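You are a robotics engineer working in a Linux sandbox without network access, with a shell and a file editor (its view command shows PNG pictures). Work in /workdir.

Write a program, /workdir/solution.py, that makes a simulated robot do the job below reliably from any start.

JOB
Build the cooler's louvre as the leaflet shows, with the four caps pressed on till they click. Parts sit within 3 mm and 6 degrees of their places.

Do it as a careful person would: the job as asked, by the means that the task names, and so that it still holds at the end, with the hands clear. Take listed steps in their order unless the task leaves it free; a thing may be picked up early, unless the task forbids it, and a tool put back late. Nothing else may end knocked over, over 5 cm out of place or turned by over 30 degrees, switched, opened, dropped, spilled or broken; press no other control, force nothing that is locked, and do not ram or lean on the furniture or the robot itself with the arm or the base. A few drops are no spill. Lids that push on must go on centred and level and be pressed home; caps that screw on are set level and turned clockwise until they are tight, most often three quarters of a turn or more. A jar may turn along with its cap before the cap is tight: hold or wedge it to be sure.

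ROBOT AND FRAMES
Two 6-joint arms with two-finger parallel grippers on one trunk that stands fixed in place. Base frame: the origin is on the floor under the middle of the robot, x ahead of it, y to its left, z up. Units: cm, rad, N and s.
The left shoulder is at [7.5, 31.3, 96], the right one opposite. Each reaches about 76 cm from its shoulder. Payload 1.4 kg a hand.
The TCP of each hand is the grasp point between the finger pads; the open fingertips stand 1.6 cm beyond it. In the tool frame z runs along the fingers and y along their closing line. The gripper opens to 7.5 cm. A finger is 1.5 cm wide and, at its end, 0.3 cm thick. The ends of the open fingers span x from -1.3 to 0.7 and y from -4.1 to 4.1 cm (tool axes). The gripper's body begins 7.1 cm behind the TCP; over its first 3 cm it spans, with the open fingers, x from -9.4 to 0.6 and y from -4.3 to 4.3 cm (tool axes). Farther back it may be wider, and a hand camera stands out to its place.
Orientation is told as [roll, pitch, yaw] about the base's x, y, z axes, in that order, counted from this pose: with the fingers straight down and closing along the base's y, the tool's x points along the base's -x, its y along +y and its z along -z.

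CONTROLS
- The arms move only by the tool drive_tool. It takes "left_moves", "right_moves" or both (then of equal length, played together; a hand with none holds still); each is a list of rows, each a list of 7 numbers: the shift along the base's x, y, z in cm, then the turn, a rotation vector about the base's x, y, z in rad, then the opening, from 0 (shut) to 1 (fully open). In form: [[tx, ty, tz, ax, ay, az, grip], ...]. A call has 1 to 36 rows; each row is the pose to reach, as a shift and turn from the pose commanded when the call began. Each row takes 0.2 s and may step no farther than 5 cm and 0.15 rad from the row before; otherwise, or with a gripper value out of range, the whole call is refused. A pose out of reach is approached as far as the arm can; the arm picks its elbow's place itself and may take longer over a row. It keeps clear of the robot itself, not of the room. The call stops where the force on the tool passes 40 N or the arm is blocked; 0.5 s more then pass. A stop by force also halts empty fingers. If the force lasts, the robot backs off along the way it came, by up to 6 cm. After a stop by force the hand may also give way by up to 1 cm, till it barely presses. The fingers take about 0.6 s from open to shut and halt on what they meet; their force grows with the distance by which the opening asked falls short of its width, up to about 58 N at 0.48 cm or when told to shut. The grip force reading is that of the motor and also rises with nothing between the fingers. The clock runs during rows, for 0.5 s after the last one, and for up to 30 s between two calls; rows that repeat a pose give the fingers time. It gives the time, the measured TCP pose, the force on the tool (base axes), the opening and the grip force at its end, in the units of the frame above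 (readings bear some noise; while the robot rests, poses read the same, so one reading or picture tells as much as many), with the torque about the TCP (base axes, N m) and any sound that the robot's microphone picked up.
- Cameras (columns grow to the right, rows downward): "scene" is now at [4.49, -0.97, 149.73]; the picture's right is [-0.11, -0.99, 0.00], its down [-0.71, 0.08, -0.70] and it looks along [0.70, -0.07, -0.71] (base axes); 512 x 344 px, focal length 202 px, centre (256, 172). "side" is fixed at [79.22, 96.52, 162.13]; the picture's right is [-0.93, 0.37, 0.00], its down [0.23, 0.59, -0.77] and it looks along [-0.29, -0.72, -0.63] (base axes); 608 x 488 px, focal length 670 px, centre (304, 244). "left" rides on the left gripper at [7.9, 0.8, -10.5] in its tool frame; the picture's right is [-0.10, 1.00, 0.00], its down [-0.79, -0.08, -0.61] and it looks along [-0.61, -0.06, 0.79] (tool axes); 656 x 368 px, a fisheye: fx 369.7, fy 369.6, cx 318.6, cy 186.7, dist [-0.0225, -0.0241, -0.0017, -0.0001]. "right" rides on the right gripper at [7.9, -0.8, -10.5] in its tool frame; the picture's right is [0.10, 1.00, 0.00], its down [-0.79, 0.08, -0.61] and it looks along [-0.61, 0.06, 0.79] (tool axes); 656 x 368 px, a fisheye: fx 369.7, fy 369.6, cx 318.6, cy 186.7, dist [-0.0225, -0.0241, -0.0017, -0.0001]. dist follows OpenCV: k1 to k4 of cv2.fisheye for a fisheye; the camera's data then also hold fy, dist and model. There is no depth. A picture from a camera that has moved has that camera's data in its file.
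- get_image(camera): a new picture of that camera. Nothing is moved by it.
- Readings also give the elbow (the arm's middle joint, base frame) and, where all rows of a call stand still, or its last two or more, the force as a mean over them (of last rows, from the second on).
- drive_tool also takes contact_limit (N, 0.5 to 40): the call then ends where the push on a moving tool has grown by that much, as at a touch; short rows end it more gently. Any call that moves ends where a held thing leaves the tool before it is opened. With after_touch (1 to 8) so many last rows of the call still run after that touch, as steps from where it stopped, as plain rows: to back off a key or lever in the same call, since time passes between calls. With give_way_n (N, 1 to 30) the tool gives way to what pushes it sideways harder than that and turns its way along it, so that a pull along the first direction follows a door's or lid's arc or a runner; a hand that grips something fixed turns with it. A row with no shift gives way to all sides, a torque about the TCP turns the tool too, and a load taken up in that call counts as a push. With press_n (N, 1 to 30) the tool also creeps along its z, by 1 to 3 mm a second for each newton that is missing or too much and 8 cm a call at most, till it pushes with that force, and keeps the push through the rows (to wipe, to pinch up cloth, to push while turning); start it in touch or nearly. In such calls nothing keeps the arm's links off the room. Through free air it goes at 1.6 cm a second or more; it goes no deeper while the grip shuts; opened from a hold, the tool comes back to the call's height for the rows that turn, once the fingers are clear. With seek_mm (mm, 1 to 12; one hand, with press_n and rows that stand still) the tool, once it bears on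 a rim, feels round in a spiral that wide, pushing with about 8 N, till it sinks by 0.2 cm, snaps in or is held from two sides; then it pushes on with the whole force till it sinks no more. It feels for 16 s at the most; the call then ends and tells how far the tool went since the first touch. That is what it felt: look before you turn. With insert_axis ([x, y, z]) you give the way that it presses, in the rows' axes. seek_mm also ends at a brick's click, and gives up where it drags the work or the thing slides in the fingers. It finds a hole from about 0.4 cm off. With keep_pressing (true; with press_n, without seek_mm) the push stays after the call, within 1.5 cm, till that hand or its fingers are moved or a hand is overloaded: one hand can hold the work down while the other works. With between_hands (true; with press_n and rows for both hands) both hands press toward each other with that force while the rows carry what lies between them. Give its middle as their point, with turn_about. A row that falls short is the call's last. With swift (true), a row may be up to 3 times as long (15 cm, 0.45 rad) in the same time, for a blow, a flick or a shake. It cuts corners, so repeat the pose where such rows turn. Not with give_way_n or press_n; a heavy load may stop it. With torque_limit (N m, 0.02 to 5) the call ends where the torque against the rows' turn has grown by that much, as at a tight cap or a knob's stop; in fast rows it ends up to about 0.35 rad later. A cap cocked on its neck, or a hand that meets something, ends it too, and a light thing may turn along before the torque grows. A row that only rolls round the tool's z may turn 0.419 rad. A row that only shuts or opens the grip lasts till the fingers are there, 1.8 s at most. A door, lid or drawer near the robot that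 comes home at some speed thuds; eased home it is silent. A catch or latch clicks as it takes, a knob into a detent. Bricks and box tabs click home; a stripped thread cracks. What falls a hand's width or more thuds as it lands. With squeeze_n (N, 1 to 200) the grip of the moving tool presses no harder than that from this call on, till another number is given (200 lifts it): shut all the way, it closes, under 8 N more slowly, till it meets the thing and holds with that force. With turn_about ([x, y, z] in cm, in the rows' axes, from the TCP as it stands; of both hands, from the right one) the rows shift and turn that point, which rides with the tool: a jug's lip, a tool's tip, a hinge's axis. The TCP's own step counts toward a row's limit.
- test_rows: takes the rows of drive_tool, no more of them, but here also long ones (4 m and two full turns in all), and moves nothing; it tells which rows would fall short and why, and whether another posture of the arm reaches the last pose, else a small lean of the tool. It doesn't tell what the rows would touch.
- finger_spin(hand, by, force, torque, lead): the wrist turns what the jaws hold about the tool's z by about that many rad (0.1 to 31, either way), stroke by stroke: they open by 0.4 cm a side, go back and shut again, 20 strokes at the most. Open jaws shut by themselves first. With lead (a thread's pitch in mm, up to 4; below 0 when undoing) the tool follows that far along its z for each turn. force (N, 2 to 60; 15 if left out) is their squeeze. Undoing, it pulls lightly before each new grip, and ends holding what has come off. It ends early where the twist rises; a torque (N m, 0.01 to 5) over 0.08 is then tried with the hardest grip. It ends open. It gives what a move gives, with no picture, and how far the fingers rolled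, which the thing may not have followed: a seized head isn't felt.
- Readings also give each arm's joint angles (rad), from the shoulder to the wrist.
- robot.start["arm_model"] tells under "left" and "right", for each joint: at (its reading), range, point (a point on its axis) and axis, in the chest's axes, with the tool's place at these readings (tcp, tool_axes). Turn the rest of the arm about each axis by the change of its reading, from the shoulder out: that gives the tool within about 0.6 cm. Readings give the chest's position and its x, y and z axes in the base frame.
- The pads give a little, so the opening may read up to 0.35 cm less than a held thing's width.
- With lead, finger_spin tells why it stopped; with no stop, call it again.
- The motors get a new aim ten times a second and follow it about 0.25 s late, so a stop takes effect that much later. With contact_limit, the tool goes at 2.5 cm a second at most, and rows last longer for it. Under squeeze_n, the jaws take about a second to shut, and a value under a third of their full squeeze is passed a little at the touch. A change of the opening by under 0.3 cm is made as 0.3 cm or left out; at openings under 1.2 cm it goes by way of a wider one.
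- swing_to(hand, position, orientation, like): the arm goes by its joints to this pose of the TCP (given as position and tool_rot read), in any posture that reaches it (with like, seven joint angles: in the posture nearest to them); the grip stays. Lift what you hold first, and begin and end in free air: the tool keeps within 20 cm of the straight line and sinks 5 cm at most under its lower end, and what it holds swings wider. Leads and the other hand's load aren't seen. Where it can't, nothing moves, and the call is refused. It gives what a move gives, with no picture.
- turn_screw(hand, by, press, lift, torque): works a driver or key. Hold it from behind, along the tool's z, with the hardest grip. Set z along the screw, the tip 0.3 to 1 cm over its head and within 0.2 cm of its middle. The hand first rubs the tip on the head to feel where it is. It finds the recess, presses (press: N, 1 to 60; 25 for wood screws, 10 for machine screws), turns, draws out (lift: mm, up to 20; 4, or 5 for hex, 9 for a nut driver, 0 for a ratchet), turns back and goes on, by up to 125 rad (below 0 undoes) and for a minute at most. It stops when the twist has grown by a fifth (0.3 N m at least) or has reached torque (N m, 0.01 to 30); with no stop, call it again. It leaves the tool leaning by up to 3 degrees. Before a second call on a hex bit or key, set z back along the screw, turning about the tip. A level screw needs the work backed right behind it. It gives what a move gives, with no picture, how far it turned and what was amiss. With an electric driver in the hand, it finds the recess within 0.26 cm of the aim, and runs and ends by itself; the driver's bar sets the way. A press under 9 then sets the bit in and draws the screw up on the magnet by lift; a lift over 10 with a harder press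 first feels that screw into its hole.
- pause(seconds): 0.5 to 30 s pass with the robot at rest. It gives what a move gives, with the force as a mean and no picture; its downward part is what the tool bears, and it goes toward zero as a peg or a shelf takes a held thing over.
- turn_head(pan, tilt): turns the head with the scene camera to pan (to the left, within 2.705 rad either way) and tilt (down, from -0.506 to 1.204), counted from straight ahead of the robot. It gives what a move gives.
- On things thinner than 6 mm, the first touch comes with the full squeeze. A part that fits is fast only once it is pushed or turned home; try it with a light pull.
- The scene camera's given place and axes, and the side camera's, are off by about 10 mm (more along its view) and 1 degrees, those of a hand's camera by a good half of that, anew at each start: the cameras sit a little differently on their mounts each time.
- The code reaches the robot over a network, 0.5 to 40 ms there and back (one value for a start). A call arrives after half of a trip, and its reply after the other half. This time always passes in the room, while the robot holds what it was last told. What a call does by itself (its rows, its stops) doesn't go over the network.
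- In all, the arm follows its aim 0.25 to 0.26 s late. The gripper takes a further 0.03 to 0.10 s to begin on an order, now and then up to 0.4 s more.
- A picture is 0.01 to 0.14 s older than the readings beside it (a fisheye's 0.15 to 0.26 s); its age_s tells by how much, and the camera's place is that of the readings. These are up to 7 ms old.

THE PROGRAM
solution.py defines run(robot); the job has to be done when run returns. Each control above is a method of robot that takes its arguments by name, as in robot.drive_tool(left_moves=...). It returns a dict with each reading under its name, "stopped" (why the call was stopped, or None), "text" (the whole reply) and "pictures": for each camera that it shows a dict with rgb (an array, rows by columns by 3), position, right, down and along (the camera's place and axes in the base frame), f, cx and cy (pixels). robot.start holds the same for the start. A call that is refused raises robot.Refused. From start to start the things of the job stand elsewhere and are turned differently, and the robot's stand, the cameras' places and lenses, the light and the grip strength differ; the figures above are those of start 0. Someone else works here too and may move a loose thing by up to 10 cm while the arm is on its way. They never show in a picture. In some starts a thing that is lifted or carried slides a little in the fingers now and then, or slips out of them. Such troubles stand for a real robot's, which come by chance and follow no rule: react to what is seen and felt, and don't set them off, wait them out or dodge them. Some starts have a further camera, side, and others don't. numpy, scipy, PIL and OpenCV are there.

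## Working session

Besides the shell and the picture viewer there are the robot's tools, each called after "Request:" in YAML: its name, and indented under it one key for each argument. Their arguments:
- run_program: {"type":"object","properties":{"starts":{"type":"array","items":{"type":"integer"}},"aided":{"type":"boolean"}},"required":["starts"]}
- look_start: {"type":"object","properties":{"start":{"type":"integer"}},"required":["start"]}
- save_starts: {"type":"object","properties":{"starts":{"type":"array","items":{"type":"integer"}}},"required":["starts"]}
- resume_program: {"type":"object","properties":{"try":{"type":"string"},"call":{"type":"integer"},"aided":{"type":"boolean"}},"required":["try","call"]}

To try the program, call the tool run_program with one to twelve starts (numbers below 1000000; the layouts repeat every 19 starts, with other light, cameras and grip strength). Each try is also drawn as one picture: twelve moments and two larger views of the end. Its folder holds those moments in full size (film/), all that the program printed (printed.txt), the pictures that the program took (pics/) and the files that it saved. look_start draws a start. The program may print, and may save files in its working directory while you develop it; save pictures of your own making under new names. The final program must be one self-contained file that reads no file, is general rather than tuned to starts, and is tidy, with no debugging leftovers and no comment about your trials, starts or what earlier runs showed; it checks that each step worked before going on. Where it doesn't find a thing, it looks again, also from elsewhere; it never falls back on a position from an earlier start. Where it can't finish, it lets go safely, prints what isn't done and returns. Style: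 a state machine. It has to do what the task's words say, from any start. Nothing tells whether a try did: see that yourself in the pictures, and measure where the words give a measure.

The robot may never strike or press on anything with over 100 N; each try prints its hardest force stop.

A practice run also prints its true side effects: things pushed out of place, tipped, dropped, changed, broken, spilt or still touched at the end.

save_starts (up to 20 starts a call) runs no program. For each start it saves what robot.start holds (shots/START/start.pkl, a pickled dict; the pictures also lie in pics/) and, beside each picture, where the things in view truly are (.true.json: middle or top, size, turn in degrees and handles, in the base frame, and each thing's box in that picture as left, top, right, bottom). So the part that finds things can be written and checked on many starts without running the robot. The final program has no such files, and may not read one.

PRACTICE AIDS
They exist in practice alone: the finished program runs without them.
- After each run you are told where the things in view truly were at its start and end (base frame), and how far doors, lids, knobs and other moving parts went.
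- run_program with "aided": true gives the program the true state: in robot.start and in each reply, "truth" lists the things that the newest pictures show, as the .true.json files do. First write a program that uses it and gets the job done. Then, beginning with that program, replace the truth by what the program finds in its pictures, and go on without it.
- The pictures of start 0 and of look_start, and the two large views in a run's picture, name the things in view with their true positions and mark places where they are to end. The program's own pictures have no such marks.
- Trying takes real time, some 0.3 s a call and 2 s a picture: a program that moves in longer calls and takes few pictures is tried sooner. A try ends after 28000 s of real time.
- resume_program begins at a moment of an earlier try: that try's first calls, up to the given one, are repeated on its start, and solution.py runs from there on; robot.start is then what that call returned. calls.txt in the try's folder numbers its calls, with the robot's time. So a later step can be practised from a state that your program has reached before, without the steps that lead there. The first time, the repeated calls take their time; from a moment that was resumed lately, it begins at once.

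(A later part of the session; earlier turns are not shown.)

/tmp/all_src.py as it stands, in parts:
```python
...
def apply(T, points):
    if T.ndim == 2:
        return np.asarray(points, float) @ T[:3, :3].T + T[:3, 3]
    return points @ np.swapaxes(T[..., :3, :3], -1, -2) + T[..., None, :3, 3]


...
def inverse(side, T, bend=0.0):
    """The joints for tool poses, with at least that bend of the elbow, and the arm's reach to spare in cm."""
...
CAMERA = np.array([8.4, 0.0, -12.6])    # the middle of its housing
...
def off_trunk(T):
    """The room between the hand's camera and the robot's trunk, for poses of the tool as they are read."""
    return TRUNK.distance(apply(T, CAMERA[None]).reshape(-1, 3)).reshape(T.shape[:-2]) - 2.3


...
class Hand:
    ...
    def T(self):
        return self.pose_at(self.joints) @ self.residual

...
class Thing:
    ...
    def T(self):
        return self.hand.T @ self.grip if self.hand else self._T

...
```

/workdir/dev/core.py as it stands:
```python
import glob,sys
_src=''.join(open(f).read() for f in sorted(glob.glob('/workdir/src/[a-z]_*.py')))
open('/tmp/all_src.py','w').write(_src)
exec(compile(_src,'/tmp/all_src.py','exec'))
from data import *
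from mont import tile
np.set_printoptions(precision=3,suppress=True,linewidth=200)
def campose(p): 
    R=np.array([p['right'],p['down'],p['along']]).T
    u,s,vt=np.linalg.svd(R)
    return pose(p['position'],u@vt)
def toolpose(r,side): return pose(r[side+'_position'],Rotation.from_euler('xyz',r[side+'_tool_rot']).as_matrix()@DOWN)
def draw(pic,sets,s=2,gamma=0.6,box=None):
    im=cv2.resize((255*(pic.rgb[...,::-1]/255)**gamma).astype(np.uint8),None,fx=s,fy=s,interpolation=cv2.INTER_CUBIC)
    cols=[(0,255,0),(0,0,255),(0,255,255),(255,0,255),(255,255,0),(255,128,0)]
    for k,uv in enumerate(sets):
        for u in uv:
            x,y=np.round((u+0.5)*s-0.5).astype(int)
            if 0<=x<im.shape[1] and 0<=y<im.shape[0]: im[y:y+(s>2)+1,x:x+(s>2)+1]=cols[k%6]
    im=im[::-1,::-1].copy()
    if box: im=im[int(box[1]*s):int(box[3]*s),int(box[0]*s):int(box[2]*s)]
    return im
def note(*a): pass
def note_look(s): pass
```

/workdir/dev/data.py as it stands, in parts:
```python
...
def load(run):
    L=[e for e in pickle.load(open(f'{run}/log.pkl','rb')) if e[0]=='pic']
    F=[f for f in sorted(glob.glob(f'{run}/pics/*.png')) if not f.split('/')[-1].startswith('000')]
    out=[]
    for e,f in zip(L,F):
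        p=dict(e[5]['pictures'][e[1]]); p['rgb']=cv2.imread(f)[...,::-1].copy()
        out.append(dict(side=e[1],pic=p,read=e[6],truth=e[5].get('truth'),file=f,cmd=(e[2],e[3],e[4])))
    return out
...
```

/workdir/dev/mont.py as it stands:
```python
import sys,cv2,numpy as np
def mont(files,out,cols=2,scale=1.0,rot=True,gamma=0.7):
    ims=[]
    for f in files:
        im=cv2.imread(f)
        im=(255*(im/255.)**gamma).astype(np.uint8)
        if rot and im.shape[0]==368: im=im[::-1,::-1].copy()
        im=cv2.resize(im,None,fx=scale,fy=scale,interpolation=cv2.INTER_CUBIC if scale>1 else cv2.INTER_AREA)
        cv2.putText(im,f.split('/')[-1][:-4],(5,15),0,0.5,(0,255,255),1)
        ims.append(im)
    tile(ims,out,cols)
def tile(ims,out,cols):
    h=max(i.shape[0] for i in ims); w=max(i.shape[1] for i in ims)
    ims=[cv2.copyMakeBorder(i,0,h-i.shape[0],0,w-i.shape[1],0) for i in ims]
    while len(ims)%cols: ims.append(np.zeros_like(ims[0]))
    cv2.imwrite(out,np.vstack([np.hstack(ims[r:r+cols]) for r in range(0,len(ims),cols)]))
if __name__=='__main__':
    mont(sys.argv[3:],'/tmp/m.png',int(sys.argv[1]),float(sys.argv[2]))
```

Request:
run_program:
  starts: [10,11,12,13,14,15,16,7]
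  aided: true

```text
start 10: the program ran to its end; ended at 1010 s after 376 calls; force stops 0; side effects: louvre link on the floor; picture: runs/035_start10/film.png
truly, at the start (base frame, cm): vane middle [48.6, 33.1, 76.7], turned -66.0 degrees; vane middle [49.7, 30.6, 76.7], turned -66.0 degrees; vane middle [50.8, 28.0, 76.7], turned -66.0 degrees; vane middle [52.0, 25.4, 76.7], turned -66.0 degrees; vane middle [53.1, 22.9, 76.7], turned -66.0 degrees; vane middle [54.2, 20.3, 76.7], turned -66.0 degrees; vane middle [55.3, 17.7, 76.7], turned -66.0 degrees; vane middle [56.4, 15.2, 76.7], turned -66.0 degrees; link bar middle [44.5, -33.0, 76.5], turned -82.0 degrees; keeper strip middle [62.9, -40.0, 76.1], turned -99.0 degrees; keeper strip middle [68.2, -40.9, 76.1], turned -99.0 degrees; press cap middle [74.2, -4.1, 75.2], turned 94.0 degrees; press cap middle [39.4, -28.1, 75.2], turned 94.0 degrees; press cap middle [56.3, -36.5, 75.2], turned 146.0 degrees; press cap middle [45.2, -51.0, 75.2], turned -179.0 degrees; vane stand middle [52.5, 24.1, 75.1], turned -66.0 degrees
truly, at the end (base frame, cm): vane middle [48.6, 33.1, 76.7], turned -66.0 degrees; vane middle [49.7, 30.6, 76.7], turned -66.0 degrees; vane middle [50.8, 28.0, 76.7], turned -66.0 degrees; vane middle [52.0, 25.4, 76.7], turned -66.0 degrees; vane middle [53.1, 22.9, 76.7], turned -66.0 degrees; vane middle [54.2, 20.3, 76.7], turned -66.0 degrees; vane middle [55.3, 17.7, 76.7], turned -66.0 degrees; vane middle [56.4, 15.2, 76.7], turned -66.0 degrees; link bar middle [21.6, -19.0, 3.9], turned 123.0 degrees; keeper strip middle [50.7, -7.0, 79.5], turned -92.0 degrees; keeper strip middle [65.6, -7.6, 79.5], turned -92.0 degrees; press cap middle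 [74.2, -4.1, 75.2], turned 94.0 degrees; press cap middle [40.5, -25.7, 75.2], turned 99.0 degrees; press cap middle [56.3, -36.5, 75.2], turned 146.0 degrees; press cap middle [45.2, -51.0, 75.2], turned -179.0 degrees; vane stand middle [52.5, 24.1, 75.1], turned -66.0 degrees
drop link bar 29 height 11
A step failed: the link bar slipped out of the fingers.
No link bar that a hand can bring to its seat was found.
drop keeper strip 194 height 12
A step failed: the keeper strip slipped out of the fingers.
A step failed: the fingers missed the keeper strip.
drop keeper strip 312 height 8
A step failed: the keeper strip slipped out of the fingers.
The louvre is built.

start 11: the program ran to its end; ended at 798 s after 273 calls; force stops 0; side effects: none; picture: runs/035_start11/film.png
truly, at the start (base frame, cm): vane middle [50.5, 43.1, 76.0], turned -84.0 degrees; vane middle [50.8, 40.3, 76.0], turned -84.0 degrees; vane middle [51.1, 37.6, 76.0], turned -84.0 degrees; vane middle [51.4, 34.8, 76.0], turned -84.0 degrees; vane middle [51.7, 32.0, 76.0], turned -84.0 degrees; vane middle [52.0, 29.2, 76.0], turned -84.0 degrees; vane middle [52.3, 26.4, 76.0], turned -84.0 degrees; vane middle [52.6, 23.6, 76.0], turned -84.0 degrees; link bar middle [46.2, -25.8, 75.8], turned 99.0 degrees; keeper strip middle [56.2, -34.1, 75.4], turned -85.0 degrees; keeper strip middle [61.6, -33.6, 75.4], turned -85.0 degrees; press cap middle [42.7, 3.4, 74.5], turned 2.0 degrees; press cap middle [62.5, -15.7, 74.5], turned -48.0 degrees; press cap middle [69.8, -31.1, 74.5], turned -112.0 degrees; vane stand middle [51.5, 33.4, 74.4], turned -84.0 degrees; strip rest middle [58.9, -33.9, 74.3], turned -85.0 degrees
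truly, at the end (base frame, cm): vane middle [50.5, 43.1, 76.0], turned -84.0 degrees; vane middle [50.8, 40.3, 76.0], turned -84.0 degrees; vane middle [51.1, 37.6, 76.0], turned -84.0 degrees; vane middle [51.4, 34.8, 76.0], turned -84.0 degrees; vane middle [51.7, 32.0, 76.0], turned -84.0 degrees; vane middle [52.0, 29.2, 76.0], turned -84.0 degrees; vane middle [52.3, 26.4, 76.0], turned -84.0 degrees; vane middle [52.6, 23.6, 76.0], turned -84.0 degrees; link bar middle [48.4, -22.1, 74.3], turned 116.0 degrees; keeper strip middle [71.4, 3.4, 74.2], turned -88.0 degrees; keeper strip middle [63.7, 2.5, 78.8], turned -84.0 degrees; press cap middle [42.7, 3.4, 74.5], turned 2.0 degrees; press cap middle [62.5, -15.7, 74.5], turned -48.0 degrees; press cap middle [69.8, -31.1, 74.5], turned -112.0 degrees; press cap middle [77.0, -4.9, 74.5], turned -36.0 degrees; vane stand middle [51.5, 33.4, 74.4], turned -84.0 degrees
drop link bar 28 height 12
A step failed: the link bar slipped out of the fingers.
A step failed: the fingers can't get at the link bar.
A step failed: the fingers can't get at the link bar.
A step failed: the fingers can't get at the link bar.
No link bar that a hand can bring to its seat was found.
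drop keeper strip 205 height 10
A step failed: the keeper strip slipped out of the fingers.
No keeper strip that a hand can bring to its seat was found.
Not done: 1 x keeper strip

start 12: the program ran to its end; ended at 1431 s after 451 calls; force stops 0; side effects: none; picture: runs/035_start12/film.png
truly, at the start (base frame, cm): vane middle [55.5, 42.6, 76.7], turned -93.0 degrees; vane middle [55.4, 39.8, 76.7], turned -93.0 degrees; vane middle [55.2, 37.0, 76.7], turned -93.0 degrees; vane middle [55.1, 34.2, 76.7], turned -93.0 degrees; vane middle [54.9, 31.4, 76.7], turned -93.0 degrees; vane middle [54.8, 28.6, 76.7], turned -93.0 degrees; vane middle [54.6, 25.8, 76.7], turned -93.0 degrees; vane middle [54.5, 23.0, 76.7], turned -93.0 degrees; link bar middle [40.3, -37.8, 76.5], turned -94.0 degrees; keeper strip middle [46.8, -37.3, 76.1], turned -105.0 degrees; keeper strip middle [52.1, -38.7, 76.1], turned -105.0 degrees; press cap middle [68.5, -19.9, 75.2], turned -128.0 degrees; press cap middle [47.9, -20.3, 75.2], turned 39.0 degrees; press cap middle [60.3, -51.7, 75.2], turned 154.0 degrees; strip rest middle [49.5, -38.0, 75.0], turned -105.0 degrees; vane stand middle [55.0, 32.8, 75.2], turned -93.0 degrees
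truly, at the end (base frame, cm): vane middle [55.5, 42.6, 76.7], turned -93.0 degrees; vane middle [55.4, 39.8, 76.7], turned -93.0 degrees; vane middle [55.2, 37.0, 76.7], turned -93.0 degrees; vane middle [55.1, 34.2, 76.7], turned -93.0 degrees; vane middle [54.9, 31.4, 76.7], turned -93.0 degrees; vane middle [54.8, 28.6, 76.7], turned -93.0 degrees; vane middle [54.6, 25.8, 76.7], turned -93.0 degrees; vane middle [54.5, 23.0, 76.7], turned -93.0 degrees; link bar middle [52.9, -2.9, 75.6], turned -100.0 degrees; keeper strip middle [44.6, 20.9, 75.1], turned 90.0 degrees; keeper strip middle [61.5, -40.8, 75.1], turned -104.0 degrees; press cap middle [68.5, -19.9, 75.2], turned -128.0 degrees; press cap middle [47.9, -20.3, 75.2], turned 39.0 degrees; press cap middle [65.3, -15.0, 75.2], turned -144.0 degrees; press cap middle [60.3, -51.7, 75.2], turned 154.0 degrees; strip rest middle [48.8, -37.8, 75.0], turned -105.0 degrees
drop link bar 29 height 8
A step failed: the link bar slipped out of the fingers.
No link bar that a hand can bring to its seat was found.
drop keeper strip 64 height 11
A step failed: the keeper strip slipped out of the fingers.
A step failed: the fingers missed the keeper strip.
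A step failed: the fingers missed the keeper strip.
A step failed: the fingers can't get at the keeper strip.
A step failed: the keeper strip can't be lined up with its place.
A step failed: the fingers missed the keeper strip.
A step failed: the fingers missed the keeper strip.
A step failed: the fingers missed the keeper strip.
A step failed: the fingers missed the keeper strip.
A step failed: the fingers missed the keeper strip.
A step failed: the fingers missed the keeper strip.
A step failed: the fingers missed the keeper strip.
A step failed: the fingers missed the keeper strip.
A step failed: the keeper strip does not show under the hand.
A step failed: the keeper strip is not where it was.
A step failed: the fingers can't get at the keeper strip.
Not done: 2 x keeper strip

start 13: the program ran to its end; ended at 1805 s after 559 calls; force stops 0; side effects: none; picture: runs/035_start13/film.png
truly, at the start (base frame, cm): vane middle [55.4, 45.0, 76.3], turned -85.0 degrees; vane middle [55.6, 42.2, 76.3], turned -85.0 degrees; vane middle [55.9, 39.5, 76.3], turned -85.0 degrees; vane middle [56.2, 36.7, 76.3], turned -85.0 degrees; vane middle [56.4, 33.9, 76.3], turned -85.0 degrees; vane middle [56.7, 31.1, 76.3], turned -85.0 degrees; vane middle [57.0, 28.3, 76.3], turned -85.0 degrees; vane middle [57.2, 25.5, 76.3], turned -85.0 degrees; link bar middle [43.2, -38.6, 76.1], turned -78.0 degrees; keeper strip middle [52.2, -27.0, 75.7], turned -93.0 degrees; keeper strip middle [57.5, -27.3, 75.7], turned -93.0 degrees; press cap middle [38.6, -0.1, 74.8], turned -5.0 degrees; press cap middle [38.9, -8.3, 74.8], turned 101.0 degrees; press cap middle [60.9, -42.6, 74.8], turned -101.0 degrees; strip rest middle [54.8, -27.1, 74.6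], turned -93.0 degrees
truly, at the end (base frame, cm): vane middle [55.4, 45.0, 76.3], turned -85.0 degrees; vane middle [55.6, 42.2, 76.3], turned -85.0 degrees; vane middle [55.9, 39.5, 76.3], turned -85.0 degrees; vane middle [56.2, 36.7, 76.3], turned -85.0 degrees; vane middle [56.4, 33.9, 76.3], turned -85.0 degrees; vane middle [56.7, 31.1, 76.3], turned -85.0 degrees; vane middle [57.0, 28.3, 76.3], turned -85.0 degrees; vane middle [57.2, 25.5, 76.3], turned -85.0 degrees; link bar middle [43.3, -38.7, 76.1], turned 102.0 degrees; keeper strip middle [76.5, -22.8, 74.7], turned -99.0 degrees; keeper strip middle [75.3, -22.5, 74.5], turned -99.0 degrees; press cap middle [38.6, -0.1, 74.8], turned -5.0 degrees; press cap middle [71.2, 3.5, 74.8], turned 32.0 degrees; press cap middle [38.9, -8.3, 74.8], turned 101.0 degrees; press cap middle [60.9, -42.6, 74.8], turned -101.0 degrees; strip rest middle [53.0, -27.1, 74.6], turned -94.0 degrees
drop link bar 29 height 9
A step failed: the link bar slipped out of the fingers.
drop keeper strip 125 height 11
A step failed: the keeper strip slipped out of the fingers.
A step failed: the fingers missed the keeper strip.
A step failed: the keeper strip is not where it was.
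A step failed: the fingers missed the keeper strip.
A step failed: the keeper strip does not show under the hand.
A step failed: the keeper strip is not where it was.
A step failed: the fingers can't get at the keeper strip.
A step failed: the fingers can't get at the keeper strip.
A step failed: the keeper strip is not where it was.
A step failed: the fingers can't get at the keeper strip.
A step failed: the fingers can't get at the keeper strip.
A step failed: the right hand can't reach its place.
No keeper strip that a hand can bring to its seat was found.
Not done: 2 x keeper strip

start 14: the program ran to its end; ended at 2507 s after 750 calls; force stops 4, the hardest at 50 N; side effects: none; picture: runs/035_start14/film.png
truly, at the start (base frame, cm): vane middle [43.4, 44.7, 75.9], turned -76.0 degrees; vane middle [44.1, 42.0, 75.9], turned -76.0 degrees; vane middle [44.8, 39.3, 75.9], turned -76.0 degrees; vane middle [45.4, 36.6, 75.9], turned -76.0 degrees; vane middle [46.1, 33.8, 75.9], turned -76.0 degrees; vane middle [46.8, 31.1, 75.9], turned -76.0 degrees; vane middle [47.4, 28.4, 75.9], turned -76.0 degrees; vane middle [48.1, 25.7, 75.9], turned -76.0 degrees; link bar middle [38.4, 9.3, 75.7], turned -76.0 degrees; keeper strip middle [51.2, -29.2, 75.3], turned -89.0 degrees; keeper strip middle [56.6, -29.1, 75.3], turned -89.0 degrees; press cap middle [62.3, -18.7, 74.4], turned 15.0 degrees; press cap middle [39.7, -11.4, 74.4], turned -5.0 degrees; press cap middle [45.1, -34.1, 74.4], turned 157.0 degrees; press cap middle [71.2, -43.0, 74.4], turned -34.0 degrees; vane stand middle [45.8, 35.2, 74.3], turned -76.0 degrees
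truly, at the end (base frame, cm): vane middle [43.4, 44.7, 75.9], turned -76.0 degrees; vane middle [44.1, 42.0, 75.9], turned -76.0 degrees; vane middle [44.8, 39.3, 75.9], turned -76.0 degrees; vane middle [45.4, 36.6, 75.9], turned -76.0 degrees; vane middle [46.1, 33.8, 75.9], turned -76.0 degrees; vane middle [46.8, 31.1, 75.9], turned -76.0 degrees; vane middle [47.4, 28.4, 75.9], turned -76.0 degrees; vane middle [48.1, 25.7, 75.9], turned -76.0 degrees; link bar middle [38.6, 9.3, 75.7], turned 104.0 degrees; keeper strip middle [60.4, 2.6, 78.7], turned 89.0 degrees; keeper strip middle [45.5, 2.8, 78.7], turned -91.0 degrees; press cap middle [62.3, -18.7, 74.4], turned 15.0 degrees; press cap middle [39.7, -11.4, 74.4], turned -5.0 degrees; press cap middle [45.1, -34.1, 74.4], turned 157.0 degrees; vane stand middle [45.8, 35.2, 74.3], turned -76.0 degrees; strip rest middle [53.9, -29.2, 74.2], turned -89.0 degrees
drop link bar 28 height 10
A step failed: the link bar slipped out of the fingers.
A step failed: the fingers can't get at the link bar.
A step failed: the fingers can't get at the link bar.
A step failed: the fingers can't get at the link bar.
A step failed: the fingers can't get at the link bar.
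A step failed: the link bar is not where it was.
drop keeper strip 600 height 12
A step failed: the keeper strip slipped out of the fingers.
drop keeper strip 686 height 13
A step failed: the keeper strip slipped out of the fingers.
The louvre is built.

start 15: the program ran to its end; ended at 1071 s after 349 calls; force stops 1, the hardest at 40 N; side effects: none; picture: runs/035_start15/film.png
truly, at the start (base frame, cm): vane middle [53.5, 38.6, 77.2], turned -82.0 degrees; vane middle [53.9, 35.9, 77.2], turned -82.0 degrees; vane middle [54.3, 33.1, 77.2], turned -82.0 degrees; vane middle [54.7, 30.3, 77.2], turned -82.0 degrees; vane middle [55.1, 27.6, 77.2], turned -82.0 degrees; vane middle [55.5, 24.8, 77.2], turned -82.0 degrees; vane middle [55.9, 22.0, 77.2], turned -82.0 degrees; vane middle [56.3, 19.2, 77.2], turned -82.0 degrees; link bar middle [40.4, -26.7, 77.0], turned 76.0 degrees; keeper strip middle [46.3, -33.3, 76.6], turned -92.0 degrees; keeper strip middle [51.7, -33.5, 76.6], turned -92.0 degrees; press cap middle [69.1, -18.6, 75.7], turned 96.0 degrees; press cap middle [40.9, -3.8, 75.7], turned 171.0 degrees; press cap middle [61.8, -21.6, 75.7], turned 53.0 degrees; press cap middle [67.4, -34.6, 75.7], turned -93.0 degrees; strip rest middle [49.0, -33.4, 75.5], turned -92.0 degrees
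truly, at the end (base frame, cm): vane middle [53.5, 38.6, 77.2], turned -82.0 degrees; vane middle [53.9, 35.9, 77.2], turned -82.0 degrees; vane middle [54.3, 33.1, 77.2], turned -82.0 degrees; vane middle [54.7, 30.3, 77.2], turned -82.0 degrees; vane middle [55.1, 27.6, 77.2], turned -82.0 degrees; vane middle [55.5, 24.8, 77.2], turned -82.0 degrees; vane middle [55.9, 22.0, 77.2], turned -82.0 degrees; vane middle [56.3, 19.2, 77.2], turned -82.0 degrees; link bar middle [43.5, -27.7, 75.5], turned 83.0 degrees; keeper strip middle [63.7, -1.9, 80.0], turned -92.0 degrees; keeper strip middle [48.8, -1.2, 80.0], turned 88.0 degrees; press cap middle [69.1, -18.6, 75.7], turned 96.0 degrees; press cap middle [40.9, -3.8, 75.7], turned 171.0 degrees; press cap middle [69.3, -21.3, 75.7], turned 34.0 degrees; press cap middle [69.3, -34.5, 75.7], turned -113.0 degrees; strip rest middle [48.7, -33.4, 75.5], turned -92.0 degrees
drop link bar 31 height 11
A step failed: the link bar slipped out of the fingers.
No link bar that a hand can bring to its seat was found.
drop keeper strip 65 height 10
A step failed: the keeper strip slipped out of the fingers.
drop keeper strip 124 height 9
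A step failed: the keeper strip slipped out of the fingers.
A step failed: the fingers can't get at the keeper strip.
A step failed: the fingers missed the keeper strip.
The louvre is built.

start 16: the program ran to its end; ended at 664 s after 218 calls; force stops 0; side effects: none; picture: runs/035_start16/film.png
truly, at the start (base frame, cm): vane middle [56.1, 38.4, 77.1], turned -113.0 degrees; vane middle [55.0, 35.8, 77.1], turned -113.0 degrees; vane middle [53.9, 33.2, 77.1], turned -113.0 degrees; vane middle [52.8, 30.6, 77.1], turned -113.0 degrees; vane middle [51.7, 28.1, 77.1], turned -113.0 degrees; vane middle [50.6, 25.5, 77.1], turned -113.0 degrees; vane middle [49.5, 22.9, 77.1], turned -113.0 degrees; vane middle [48.4, 20.3, 77.1], turned -113.0 degrees; link bar middle [39.0, -29.7, 76.9], turned 86.0 degrees; keeper strip middle [52.9, -37.4, 76.5], turned -82.0 degrees; keeper strip middle [58.3, -36.7, 76.5], turned -82.0 degrees; press cap middle [69.7, -36.0, 75.6], turned -88.0 degrees; press cap middle [68.6, -30.8, 75.6], turned 46.0 degrees; press cap middle [45.6, -22.3, 75.6], turned 172.0 degrees; press cap middle [72.7, -19.8, 75.6], turned -109.0 degrees; strip rest middle [55.6, -37.1, 75.4], turned -82.0 degrees
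truly, at the end (base frame, cm): vane middle [56.1, 38.4, 77.1], turned -113.0 degrees; vane middle [55.0, 35.8, 77.1], turned -113.0 degrees; vane middle [53.9, 33.2, 77.1], turned -113.0 degrees; vane middle [52.8, 30.6, 77.1], turned -113.0 degrees; vane middle [51.7, 28.1, 77.1], turned -113.0 degrees; vane middle [50.6, 25.5, 77.1], turned -113.0 degrees; vane middle [49.5, 22.9, 77.1], turned -113.0 degrees; vane middle [48.4, 20.3, 77.1], turned -113.0 degrees; link bar middle [35.2, -29.6, 75.4], turned 84.0 degrees; keeper strip middle [63.0, -5.1, 79.9], turned -93.0 degrees; keeper strip middle [48.1, -4.2, 79.9], turned 87.0 degrees; press cap middle [69.7, -36.0, 75.6], turned -88.0 degrees; press cap middle [68.6, -30.8, 75.6], turned 46.0 degrees; press cap middle [45.6, -22.3, 75.6], turned 172.0 degrees; press cap middle [72.7, -19.8, 75.6], turned -109.0 degrees; vane stand middle [52.3, 29.4, 75.6], turned -113.0 degrees
drop link bar 28 height 9
A step failed: the link bar slipped out of the fingers.
A step failed: the right hand can't reach its place.
A step failed: the right hand can't reach its place.
A step failed: the right hand can't reach its place.
A step failed: the right hand can't reach its place.
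A step failed: the right hand can't reach its place.
No link bar that a hand can bring to its seat was found.
drop keeper strip 71 height 14
A step failed: the keeper strip slipped out of the fingers.
drop keeper strip 166 height 9
A step failed: the keeper strip slipped out of the fingers.
The louvre is built.

start 7: the program ran to its end; ended at 1585 s after 597 calls; force stops 0; side effects: none; picture: runs/035_start7/film.png
truly, at the start (base frame, cm): vane middle [56.8, 39.5, 77.3], turned -98.0 degrees; vane middle [56.4, 36.7, 77.3], turned -98.0 degrees; vane middle [56.0, 34.0, 77.3], turned -98.0 degrees; vane middle [55.6, 31.2, 77.3], turned -98.0 degrees; vane middle [55.2, 28.4, 77.3], turned -98.0 degrees; vane middle [54.8, 25.6, 77.3], turned -98.0 degrees; vane middle [54.4, 22.9, 77.3], turned -98.0 degrees; vane middle [54.0, 20.1, 77.3], turned -98.0 degrees; link bar middle [41.2, -32.6, 77.1], turned -97.0 degrees; keeper strip middle [49.8, -36.6, 76.7], turned -71.0 degrees; keeper strip middle [54.9, -34.8, 76.7], turned -71.0 degrees; press cap middle [68.9, -35.5, 75.8], turned -121.0 degrees; press cap middle [61.3, -51.8, 75.8], turned 52.0 degrees; press cap middle [78.4, -43.4, 75.8], turned -166.0 degrees; strip rest middle [52.3, -35.7, 75.6], turned -71.0 degrees; vane stand middle [55.4, 29.8, 75.7], turned -98.0 degrees
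truly, at the end (base frame, cm): vane middle [56.8, 39.5, 77.3], turned -98.0 degrees; vane middle [56.4, 36.7, 77.3], turned -98.0 degrees; vane middle [56.0, 34.0, 77.3], turned -98.0 degrees; vane middle [55.6, 31.2, 77.3], turned -98.0 degrees; vane middle [55.2, 28.4, 77.3], turned -98.0 degrees; vane middle [54.8, 25.6, 77.3], turned -98.0 degrees; vane middle [54.4, 22.9, 77.3], turned -98.0 degrees; vane middle [54.0, 20.1, 77.3], turned -98.0 degrees; link bar middle [51.9, -28.6, 76.8], turned -75.0 degrees; keeper strip middle [50.0, -2.5, 80.1], turned 88.0 degrees; keeper strip middle [64.9, -3.0, 80.1], turned -92.0 degrees; press cap middle [68.9, -35.5, 75.8], turned -121.0 degrees; press cap middle [61.3, -51.8, 75.8], turned 52.0 degrees; strip rest middle [52.5, -35.6, 75.6], turned -70.0 degrees; vane stand middle [55.4, 29.8, 75.7], turned -98.0 degrees
drop link bar 42 height 11
A step failed: the link bar slipped out of the fingers.
A step failed: the link bar does not show under the hand.
A step failed: the link bar is not where it was.
A step failed: the link bar is not where it was.
A step failed: the fingers missed the link bar.
A step failed: the fingers missed the link bar.
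A step failed: the fingers missed the link bar.
A step failed: the fingers missed the link bar.
A step failed: the fingers missed the link bar.
A step failed: the fingers missed the link bar.
A step failed: the fingers missed the link bar.
A step failed: the fingers missed the link bar.
A step failed: the fingers missed the link bar.
A step failed: the fingers missed the link bar.
A step failed: the fingers missed the link bar.
A step failed: the fingers missed the link bar.
drop keeper strip 378 height 10
A step failed: the keeper strip slipped out of the fingers.
A step failed: the fingers missed the keeper strip.
A step failed: the keeper strip is not where it was.
drop keeper strip 542 height 15
A step failed: the keeper strip slipped out of the fingers.
The louvre is built.
```

```bash
cd /workdir && cat > dev/nn.sh <<'EOF'
#!/bin/bash
# nn.sh run from to [pattern]
awk -F'[][]' -v a=$2 -v b=$3 '$2>=a && $2<=b' /workdir/runs/$1/notes.txt | grep -E "${4:-.}" | sed 's/  */ /g' | cut -c1-${5:-150}
EOF
chmod +x dev/nn.sh; P="MOVE|TROUBLE|FALLEN|STOP|shut"; for a in "11 28 190" "12 29 60" "15 31 60" "16 28 60" "7 42 200" "14 28 590"; do set -- $a; echo "== $1"; dev/nn.sh 035_start$1 $2 $3 "$P" 120; done
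```

```text
== 11
[28] TROUBLE the link bar slipped out of the fingers
[50] FALLEN link bar [ 47.39 -20.92 73.36] [ 0. -1. -0.02] 0.85
[50] MOVE link bar right 10.28 lean 0 tilt -70.00 [ 47.39 -20.92] [ 38.9 -18. ] False
[115] TROUBLE the fingers can't get at the link bar
[117] MOVE link bar right 10.83 lean 0 tilt -60.00 [ 47.31 -20.87] [ 38.9 -18. ] False
[156] TROUBLE the fingers can't get at the link bar
[158] MOVE link bar right 11.04 lean 0 tilt -50.00 [ 47.31 -20.86] [ 38.9 -18. ] False
== 12
[29] TROUBLE the link bar slipped out of the fingers
[53] FALLEN link bar [57.22 -1.38 75.15] [ 0. -1. -0.01] 0.87
[53] MOVE keeper strip right 4.75 lean -35 tilt 8.18 [ 50.87 -35.69] [63.95 -0.02] True
[59] shut 1.62 27.10 [-0.26 -0. -0.11 0.01 0.02 -0. ]
== 15
[31] TROUBLE the link bar slipped out of the fingers
[53] FALLEN link bar [ 40.43 -27.31 75.98] [-0. 1. -0.02] 0.82
[53] MOVE keeper strip right 5.35 lean -35 tilt 16.27 [ 50.47 -33.69] [63.37 -2.48] True
== 16
[28] TROUBLE the link bar slipped out of the fingers
[50] FALLEN link bar [ 39.52 -30.09 75.21] [ 0. -1. -0.01] 0.86
[50] MOVE link bar right 11.37 lean 0 tilt -70.00 [ 39.52 -30.09] [ 40.4 -20. ] False
[50] TROUBLE the right hand can't reach its place
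[51] MOVE link bar right 12.87 lean 0 tilt -70.00 [ 39.52 -30.09] [ 40.4 -20. ] False
[52] TROUBLE the right hand can't reach its place
[53] MOVE link bar right 14.57 lean 0 tilt -70.00 [ 39.43 -30.09] [ 40.4 -20. ] False
[54] TROUBLE the right hand can't reach its place
[55] MOVE link bar right 16.12 lean 0 tilt -70.00 [ 39.5 -30.11] [ 40.4 -20. ] False
[56] TROUBLE the right hand can't reach its place
[57] MOVE link bar right 16.37 lean 0 tilt -60.00 [ 39.53 -30.09] [ 40.4 -20. ] False
[58] TROUBLE the right hand can't reach its place
[59] MOVE keeper strip right 5.17 lean -35 tilt 8.18 [ 60.89 -35.84] [63.86 -4.03] True
== 7
[42] TROUBLE the link bar slipped out of the fingers
[66] FALLEN link bar [ 45.29 -28.96 74.73] [-0.04 0.97 0.26] 0.61
[69] FALLEN link bar [ 45.31 -28.96 74.71] [-0.04 0.97 0.26] 0.62
[69] MOVE link bar right 0.07 lean 0 tilt 25.00 [ 47.21 -28.63] [ 37.76 -32.13] True
[73] TROUBLE the link bar does not show under the hand
[75] MOVE link bar right 0.27 lean 0 tilt 20.00 [ 47.21 -28.63] [ 37.76 -32.13] True
[81] TROUBLE the link bar is not where it was
[105] FALLEN link bar [ 45.29 -28.97 74.71] [-0.04 0.97 0.25] 0.61
[107] FALLEN link bar [ 45.28 -28.97 74.7 ] [-0.04 0.97 0.25] 0.61
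[107] MOVE link bar right 0.27 lean 0 tilt 20.00 [ 47.16 -28.65] [ 37.76 -32.13] True
[111] TROUBLE the link bar is not where it was
[135] FALLEN link bar [ 45.26 -28.91 74.68] [-0.04 0.97 0.25] 0.60
[138] FALLEN link bar [ 45.26 -28.89 74.7 ] [-0.04 0.97 0.26] 0.61
[156] FALLEN link bar [ 45.35 -28.96 74.67] [ 0.04 -0.97 0.26] 0.62
[159] FALLEN link bar [ 45.34 -28.94 74.68] [-0.04 0.97 0.26] 0.62
[177] MOVE link bar right 0.27 lean 0 tilt 20.00 [ 46.85 -28.79] [ 37.76 -32.13] True
[191] shut 0.00 0.00 [-0.04 0.07 -0.12 0. 0. -0. ]
[193] TROUBLE the fingers missed the link bar
[195] MOVE link bar right 0.28 lean 0 tilt 30.00 [ 46.72 -28.79] [ 37.76 -32.13] True
== 14
[28] TROUBLE the link bar slipped out of the fingers
[52] FALLEN link bar [37.37 8.27 74.01] [ 0. -1. -0.03] 0.85
[52] MOVE link bar left 4.54 lean 0 tilt 60.00 [37.37 8.27] [38.11 9.19] True
[54] STOP left None row 29: the arm would meet the robot's body; short by 1.0 cm and 0.017 rad
[123] TROUBLE the fingers can't get at the link bar
[126] MOVE link bar left 4.96 lean 0 tilt 55.00 [37.37 8.13] [38.11 9.19] True
[132] STOP left None row 29: the arm would meet the robot's body; short by 1.6 cm and 0.087 rad
[136] STOP left None row 36: the arm would meet the robot's body; short by 0.3 cm and 0.0 rad
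[139] STOP left None row 36: the arm would meet the robot's body; short by 0.4 cm and 0.0 rad
[142] STOP left None row 36: the arm would meet the robot's body; short by 0.3 cm and 0.0 rad
[146] STOP left None row 3: the arm would meet the robot's body; short by 0.3 cm and 0.0 rad
[150] STOP left None row 4: the arm would meet the robot's body; short by 0.3 cm and 0.0 rad
[154] STOP left None row 2: the arm would meet the robot's body; short by 0.3 cm and 0.0 rad
[158] STOP left None row 3: the arm would meet the robot's body; short by 0.4 cm and 0.0 rad
[162] STOP left None row 4: the arm would meet the robot's body; short by 0.3 cm and 0.0 rad
[168] STOP left None row 11: the arm would meet the robot's body; short by 0.5 cm and 0.0 rad
[170] STOP left None row 13: the arm would meet the robot's body; short by 0.3 cm and 0.0 rad
[172] STOP left None row 12: the arm would meet the robot's body; short by 0.4 cm and 0.0 rad
[174] STOP left None row 13: the arm would meet the robot's body; short by 0.4 cm and 0.0 rad
[176] STOP left None row 10: the arm would meet the robot's body; short by 0.4 cm and 0.0 rad
[178] STOP left None row 12: the arm would meet the robot's body; short by 0.3 cm and 0.0 rad
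[180] STOP left None row 12: the arm would meet the robot's body; short by 0.4 cm and 0.0 rad
[183] STOP left None row 10: the arm would meet the robot's body; short by 0.4 cm and 0.0 rad
[185] STOP left None row 9: the arm would meet the robot's body; short by 0.5 cm and 0.0 rad
[187] STOP left None row 9: the arm would meet the robot's body; short by 0.3 cm and 0.0 rad
[189] STOP left None row 11: the arm would meet the robot's body; short by 0.4 cm and 0.0 rad
[191] STOP left None row 8: the arm would meet the robot's body; short by 0.3 cm and 0.0 rad
[193] STOP left None row 8: the arm would meet the robot's body; short by 0.5 cm and 0.0 rad
[195] STOP left None row 8: the arm would meet the robot's body; short by 0.6 cm and 0.017 rad
[197] STOP left None row 8: the arm would meet the robot's body; short by 0.3 cm and 0.0 rad
[200] STOP left None row 8: the arm would meet the robot's body; short by 0.5 cm and 0.017 rad
[202] STOP left None row 9: the arm would meet the robot's body; short by 0.5 cm and 0.017 rad
[204] STOP left None row 10: the arm would meet the robot's body; short by 0.4 cm and 0.0 rad
[206] STOP left None row 9: the arm would meet the robot's body; short by 0.4 cm and 0.0 rad
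[208] STOP left None row 8: the arm would meet the robot's body; short by 0.6 cm and 0.017 rad
[210] STOP left None row 9: the arm would meet the robot's body; short by 0.4 cm and 0.0 rad
[212] STOP left None row 8: the arm would meet the robot's body; short by 0.3 cm and 0.0 rad
[214] STOP left None row 7: the arm would meet the robot's body; short by 0.8 cm and 0.017 rad
[217] STOP left None row 8: the arm would meet the robot's body; short by 0.7 cm and 0.017 rad
[219] STOP left None row 7: the arm would meet the robot's body; short by 0.8 cm and 0.017 rad
[221] STOP left None row 8: the arm would meet the robot's body; short by 0.7 cm and 0.017 rad
[222] STOP left None row 6: joint 6 at its end (1 is at the shoulder); short by 0.3 cm and 0.035 rad
[223] STOP left None row 13: the arm would meet the robot's body; short by 0.4 cm and 0.0 rad
[225] STOP left None row 11: the arm would meet the robot's body; short by 0.4 cm and 0.0 rad
[227] STOP left None row 13: the arm would meet the robot's body; short by 0.4 cm and 0.0 rad
[229] STOP left None row 12: the arm would meet the robot's body; short by 0.3 cm and 0.0 rad
[231] STOP left None row 12: the arm would meet the robot's body; short by 0.4 cm and 0.0 rad
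[234] STOP left None row 12: the arm would meet the robot's body; short by 0.4 cm and 0.0 rad
[236] STOP left None row 11: the arm would meet the robot's body; short by 0.4 cm and 0.0 rad
[238] STOP left None row 11: the arm would meet the robot's body; short by 0.5 cm and 0.0 rad
[240] STOP left None row 10: the arm would meet the robot's body; short by 0.4 cm and 0.0 rad
[242] STOP left None row 9: the arm would meet the robot's body; short by 0.4 cm and 0.0 rad
[244] STOP left None row 8: the arm would meet the robot's body; short by 0.5 cm and 0.017 rad
[246] STOP left None row 10: the arm would meet the robot's body; short by 0.4 cm and 0.0 rad
[248] STOP left None row 10: the arm would meet the robot's body; short by 0.6 cm and 0.0 rad
[251] STOP left None row 9: the arm would meet the robot's body; short by 0.4 cm and 0.0 rad
[253] STOP left None row 7: the arm would meet the robot's body; short by 0.6 cm and 0.017 rad
[255] STOP left None row 9: the arm would meet the robot's body; short by 0.4 cm and 0.017 rad
[257] STOP left None row 10: the arm would meet the robot's body; short by 0.4 cm and 0.0 rad
[259] STOP left None row 9: the arm would meet the robot's body; short by 0.3 cm and 0.0 rad
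[261] STOP left None row 9: the arm would meet the robot's body; short by 0.4 cm and 0.017 rad
[263] STOP left None row 9: the arm would meet the robot's body; short by 0.4 cm and 0.0 rad
[264] STOP left None row 1: the arm would meet the robot's body; short by 0.7 cm and 0.017 rad
[265] TROUBLE the fingers can't get at the link bar
[268] MOVE link bar left 6.68 lean 0 tilt 60.00 [37.37 8.2 ] [38.11 9.19] True
[274] STOP left None row 29: the arm would meet the robot's body; short by 0.7 cm and 0.017 rad
[336] STOP left stopped in row 6 (left hand): the force on the tool passed its limit at 40 N (the readings are from afte
[345] TROUBLE the fingers can't get at the link bar
[348] MOVE link bar left 5.46 lean 0 tilt 50.00 [37.37 8.19] [38.11 9.19] True
[354] STOP left None row 28: the arm would meet the robot's body; short by 0.8 cm and 0.122 rad
[357] STOP left None row 28: the arm would meet the robot's body; short by 0.5 cm and 0.087 rad
[360] STOP left None row 28: the arm would meet the robot's body; short by 0.6 cm and 0.087 rad
[363] STOP left None row 28: the arm would meet the robot's body; short by 0.5 cm and 0.07 rad
[366] STOP left None row 28: the arm would meet the robot's body; short by 0.5 cm and 0.07 rad
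[369] STOP left None row 28: the arm would meet the robot's body; short by 0.3 cm and 0.052 rad
[372] STOP left None row 29: the arm would meet the robot's body; short by 0.6 cm and 0.087 rad
[375] STOP left None row 29: the arm would meet the robot's body; short by 0.4 cm and 0.07 rad
[378] STOP left None row 29: the arm would meet the robot's body; short by 0.6 cm and 0.087 rad
[382] STOP left None row 29: the arm would meet the robot's body; short by 0.6 cm and 0.087 rad
[385] STOP left None row 29: the arm would meet the robot's body; short by 0.5 cm and 0.07 rad
[388] STOP left None row 29: the arm would meet the robot's body; short by 0.5 cm and 0.07 rad
[391] STOP left None row 29: the arm would meet the robot's body; short by 0.7 cm and 0.087 rad
[394] STOP left None row 29: the arm would meet the robot's body; short by 0.7 cm and 0.07 rad
[397] STOP left None row 30: the arm would meet the robot's body; short by 0.6 cm and 0.07 rad
[400] STOP left None row 30: the arm would meet the robot's body; short by 0.5 cm and 0.052 rad
[403] STOP left None row 30: the arm would meet the robot's body; short by 0.4 cm and 0.052 rad
[408] STOP left None row 31: the arm would meet the robot's body; short by 0.4 cm and 0.052 rad
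[411] STOP left None row 31: the arm would meet the robot's body; short by 0.5 cm and 0.052 rad
[414] STOP left None row 31: the arm would meet the robot's body; short by 0.7 cm and 0.07 rad
[417] STOP left None row 32: the arm would meet the robot's body; short by 0.4 cm and 0.052 rad
[420] STOP left None row 32: the arm would meet the robot's body; short by 0.4 cm and 0.052 rad
[423] STOP left None row 33: the arm would meet the robot's body; short by 0.8 cm and 0.087 rad
[426] STOP left None row 33: the arm would meet the robot's body; short by 0.4 cm and 0.052 rad
[429] STOP left None row 34: the arm would meet the robot's body; short by 0.7 cm and 0.087 rad
[434] STOP left None row 34: the arm would meet the robot's body; short by 0.5 cm and 0.07 rad
[437] STOP left None row 35: the arm would meet the robot's body; short by 0.6 cm and 0.07 rad
[440] STOP left stopped in row 11 (left hand): the force on the tool passed its limit at 40 N (the readings are from aft
[442] STOP left stopped in row 11 (left hand): the force on the tool passed its limit at 50 N (the readings are from aft
[444] STOP left None row 35: the arm would meet the robot's body; short by 0.4 cm and 0.052 rad
[447] STOP left None row 35: the arm would meet the robot's body; short by 0.7 cm and 0.087 rad
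[450] STOP left None row 35: the arm would meet the robot's body; short by 0.6 cm and 0.07 rad
[453] STOP left None row 34: the arm would meet the robot's body; short by 0.6 cm and 0.087 rad
[458] STOP left None row 33: the arm would meet the robot's body; short by 0.8 cm and 0.105 rad
[461] STOP left None row 33: the arm would meet the robot's body; short by 0.5 cm and 0.07 rad
[464] STOP left None row 33: the arm would meet the robot's body; short by 0.5 cm and 0.07 rad
[467] STOP left None row 33: the arm would meet the robot's body; short by 0.6 cm and 0.087 rad
[470] STOP left None row 33: the arm would meet the robot's body; short by 0.5 cm and 0.07 rad
[473] STOP left None row 33: the arm would meet the robot's body; short by 0.6 cm and 0.087 rad
[476] STOP left None row 33: the arm would meet the robot's body; short by 0.7 cm and 0.087 rad
[477] STOP left stopped in row 31 (left hand): the force on the tool passed its limit at 40 N (the readings are from aft
[478] STOP left None row 22: the arm would meet the robot's body; short by 0.9 cm and 0.157 rad
[482] STOP left None row 22: the arm would meet the robot's body; short by 0.9 cm and 0.122 rad
[484] STOP left None row 22: the arm would meet the robot's body; short by 0.6 cm and 0.105 rad
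[486] STOP left None row 22: the arm would meet the robot's body; short by 0.9 cm and 0.14 rad
[488] STOP left None row 22: the arm would meet the robot's body; short by 0.7 cm and 0.105 rad
[490] STOP left None row 23: the arm would meet the robot's body; short by 0.9 cm and 0.14 rad
[492] STOP left None row 23: the arm would meet the robot's body; short by 0.7 cm and 0.105 rad
[494] STOP left None row 23: the arm would meet the robot's body; short by 0.8 cm and 0.122 rad
[496] STOP left None row 23: the arm would meet the robot's body; short by 0.6 cm and 0.087 rad
[500] STOP left None row 23: the arm would meet the robot's body; short by 0.6 cm and 0.087 rad
[502] STOP left None row 23: the arm would meet the robot's body; short by 0.8 cm and 0.105 rad
[504] STOP left None row 23: the arm would meet the robot's body; short by 0.6 cm and 0.087 rad
[506] STOP left None row 23: the arm would meet the robot's body; short by 0.7 cm and 0.087 rad
[508] STOP left None row 24: the arm would meet the robot's body; short by 0.8 cm and 0.122 rad
[510] STOP left None row 24: the arm would meet the robot's body; short by 0.7 cm and 0.105 rad
[512] STOP left None row 24: the arm would meet the robot's body; short by 0.7 cm and 0.105 rad
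[514] STOP left None row 24: the arm would meet the robot's body; short by 0.6 cm and 0.087 rad
[515] TROUBLE the fingers can't get at the link bar
[517] MOVE link bar left 6.77 lean 0 tilt 55.00 [37.36 8.19] [38.11 9.19] True
[523] TROUBLE the link bar is not where it was
[547] FALLEN link bar [39.46 12.48 73.99] [ 0. -1. -0.01] 0.81
[547] MOVE link bar left 7.16 lean 0 tilt 50.00 [39.46 12.48] [38.11 9.19] True
[549] STOP left None row 28: the arm would meet the robot's body; short by 0.3 cm and 0.017 rad
[561] shut 1.91 25.30 [ 0.09 0.12 -0.08 -0.01 0.01 -0. ]
[590] MOVE keeper strip right 4.89 lean -35 tilt 8.18 [ 51.23 -29.12] [60.09 2.77] True
```

```bash
cd /workdir/dev && python3 - <<'EOF'
from core import *
import glob,re
rows=[]
for d in sorted(glob.glob('../runs/0[23]*')):
    try: L=pickle.load(open(d+'/log.pkl','rb'))
    except: continue
    seen=[]
    for n,(name,kw,r) in enumerate(L):
        if 'would meet' in r.get('text',''):
            side='left' if 'left_moves' in kw else 'right'; T=toolpose(r,side); q=inverse(side,T)[0]
            if any(np.abs(q-s).max()<0.25 for s in seen): continue
            seen.append(q); o='right' if side=='left' else 'left'
            print(d[8:],n,side[0],q.round(2),'tcp',T[:3,3].round(0),'cam',apply(T,CAMERA).round(0),'trunk %.1f'%off_trunk(T[None])[0],'other',np.round(r[o+'_position']))
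EOF
```

```text
021_start86 223 l [-0.37 -0.61  2.39  0.74 -0.07 -0.1 ] tcp [26. 21. 90.] cam [14. 28. 96.] trunk -1.0 other [41. 11. 81.]
021_start89 118 r [ 0.54 -1.    2.35  1.06 -0.16  0.3 ] tcp [ 23. -25.  96.] cam [ 10. -32. 100.] trunk -0.8 other [ 41. -18.  80.]
022_start100 190 r [ 1.27  1.17  0.7   0.62 -0.33 -0.37] tcp [28. 28. 77.] cam [17. 17. 81.] trunk -1.3 other [30. 41. 99.]
022_start100 243 l [-0.15 -0.11  2.49  0.51  0.34  0.84] tcp [26. 29. 80.] cam [16. 21. 88.] trunk -0.8 other [40. -2. 82.]
022_start100 380 l [ 0.11 -0.    2.5   0.33  0.07  0.63] tcp [27. 31. 78.] cam [18. 24. 88.] trunk -0.3 other [40. -2. 82.]
022_start100 432 l [ 0.3   0.11  2.47  0.28 -0.19  0.49] tcp [28. 31. 77.] cam [18. 27. 88.] trunk -0.2 other [40. -2. 82.]
035_start12 191 r [ 1.19  0.89  1.78 -0.59 -0.81  1.05] tcp [37.  8. 80.] cam [28. -4. 83.] trunk 9.5 other [39. 15. 95.]
035_start14 54 l [-1.18  0.61  1.97  0.51  0.56 -1.68] tcp [30.  5. 77.] cam [30.  5. 92.] trunk 13.0 other [ 31. -41.  99.]
```

```bash
cd /workdir && ls runs/035_start7/pics | sed -n 1,60p | tr '\n' ' '; cat dev/mont.py; dev/nn.sh 035_start7 42 69 "fit|fallen" 130
```

```text
000_left.json 000_left.png 000_right.json 000_right.png 000_scene.json 000_scene.png 000_side.json 000_side.png 002_left.json 002_left.png 005_left.json 005_left.png 007_left.json 007_left.png 010_left.json 010_left.png 014_right.json 014_right.png 016_right.json 016_right.png 019_right.json 019_right.png 021_right.json 021_right.png 026_left.json 026_left.png 028_left.json 028_left.png 031_left.json 031_left.png 036_right.json 036_right.png 038_right.json 038_right.png 041_right.json 041_right.png 046_right.json 046_right.png 048_right.json 048_right.png 060_left.json 060_left.png 063_left.json 063_left.png 065_left.json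 065_left.png 067_left.json 067_left.png 071_right.json 071_right.png 073_right.json 073_right.png 076_right.json 076_right.png 078_right.json 078_right.png 083_left.json 083_left.png 084_right.json 084_right.png import sys,cv2,numpy as np
def mont(files,out,cols=2,scale=1.0,rot=True,gamma=0.7):
    ims=[]
    for f in files:
        im=cv2.imread(f)
        im=(255*(im/255.)**gamma).astype(np.uint8)
        if rot and im.shape[0]==368: im=im[::-1,::-1].copy()
        im=cv2.resize(im,None,fx=scale,fy=scale,interpolation=cv2.INTER_CUBIC if scale>1 else cv2.INTER_AREA)
        cv2.putText(im,f.split('/')[-1][:-4],(5,15),0,0.5,(0,255,255),1)
        ims.append(im)
    tile(ims,out,cols)
def tile(ims,out,cols):
    h=max(i.shape[0] for i in ims); w=max(i.shape[1] for i in ims)
    ims=[cv2.copyMakeBorder(i,0,h-i.shape[0],0,w-i.shape[1],0) for i in ims]
    while len(ims)%cols: ims.append(np.zeros_like(ims[0]))
    cv2.imwrite(out,np.vstack([np.hstack(ims[r:r+cols]) for r in range(0,len(ims),cols)]))
if __name__=='__main__':
    mont(sys.argv[3:],'/tmp/m.png',int(sys.argv[1]),float(sys.argv[2]))
[62] fallen link bar 0 [[ 46.37 -28.66 75.04 1.93 0.06]] [0.73]
[62] fallen link bar 90 [[ 46.23 -28.61 75.23 1.95 0.01]] [0.71]
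[62] fallen link bar -90 [[ 46.52 -28.57 74.75 1.97 -0.01]] [0.67]
[62] fit link bar [ 45.99 -28.64 74.56] [-0.05 -0. 1. ] (np.float64(0.6351366084953615), np.int64(1196)) 0.44
[62] fit link bar [ 45.49 -29.09 74.43] [-0.04 0.96 0.27] (np.float64(0.8118905292950589), np.int64(794)) 0.43
[62] fit link bar [ 46.97 -27.95 75.47] [-0.04 -0.96 -0.29] (np.float64(0.7301648465863614), np.int64(669)) 0.43
[66] fit link bar [ 45.29 -28.96 74.73] [-0.04 0.97 0.26] (np.float64(0.7112519397996246), np.int64(1555)) 0.48
[66] fit link bar [ 46.22 -28.54 75.79] [-0.04 0.09 -0.99] (np.float64(0.44884259784057323), np.int64(1596)) 0.53
[66] fit link bar [ 46.92 -28.13 75.36] [-0.04 -0.96 -0.27] (np.float64(0.5921276832781921), np.int64(1383)) 0.56
[66] fit link bar [ 46.44 -28.52 73.94] [-0.04 -0.16 0.99] (np.float64(0.45652370160618394), np.int64(1552)) 0.54
[69] fit link bar [ 46.38 -28.57 74.48] [-0.04 -0.01 1. ] (np.float64(0.5336424883271828), np.int64(1525)) 0.54
[69] fit link bar [ 45.31 -28.96 74.71] [-0.04 0.97 0.26] (np.float64(0.7242319352482024), np.int64(1548)) 0.48
[69] fit link bar [ 46.15 -28.52 75.83] [-0.04 0.03 -1. ] (np.float64(0.5117189900025608), np.int64(1524)) 0.51
[69] fit link bar [ 46.85 -28.17 75.37] [-0.04 -0.97 -0.23] (np.float64(0.5853325181796013), np.int64(1433)) 0.55
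```

```bash
cd /workdir && python3 dev/mont.py 2 1.0 runs/035_start7/pics/083_left.png runs/035_start7/pics/084_right.png
```

```text
(no output)
```

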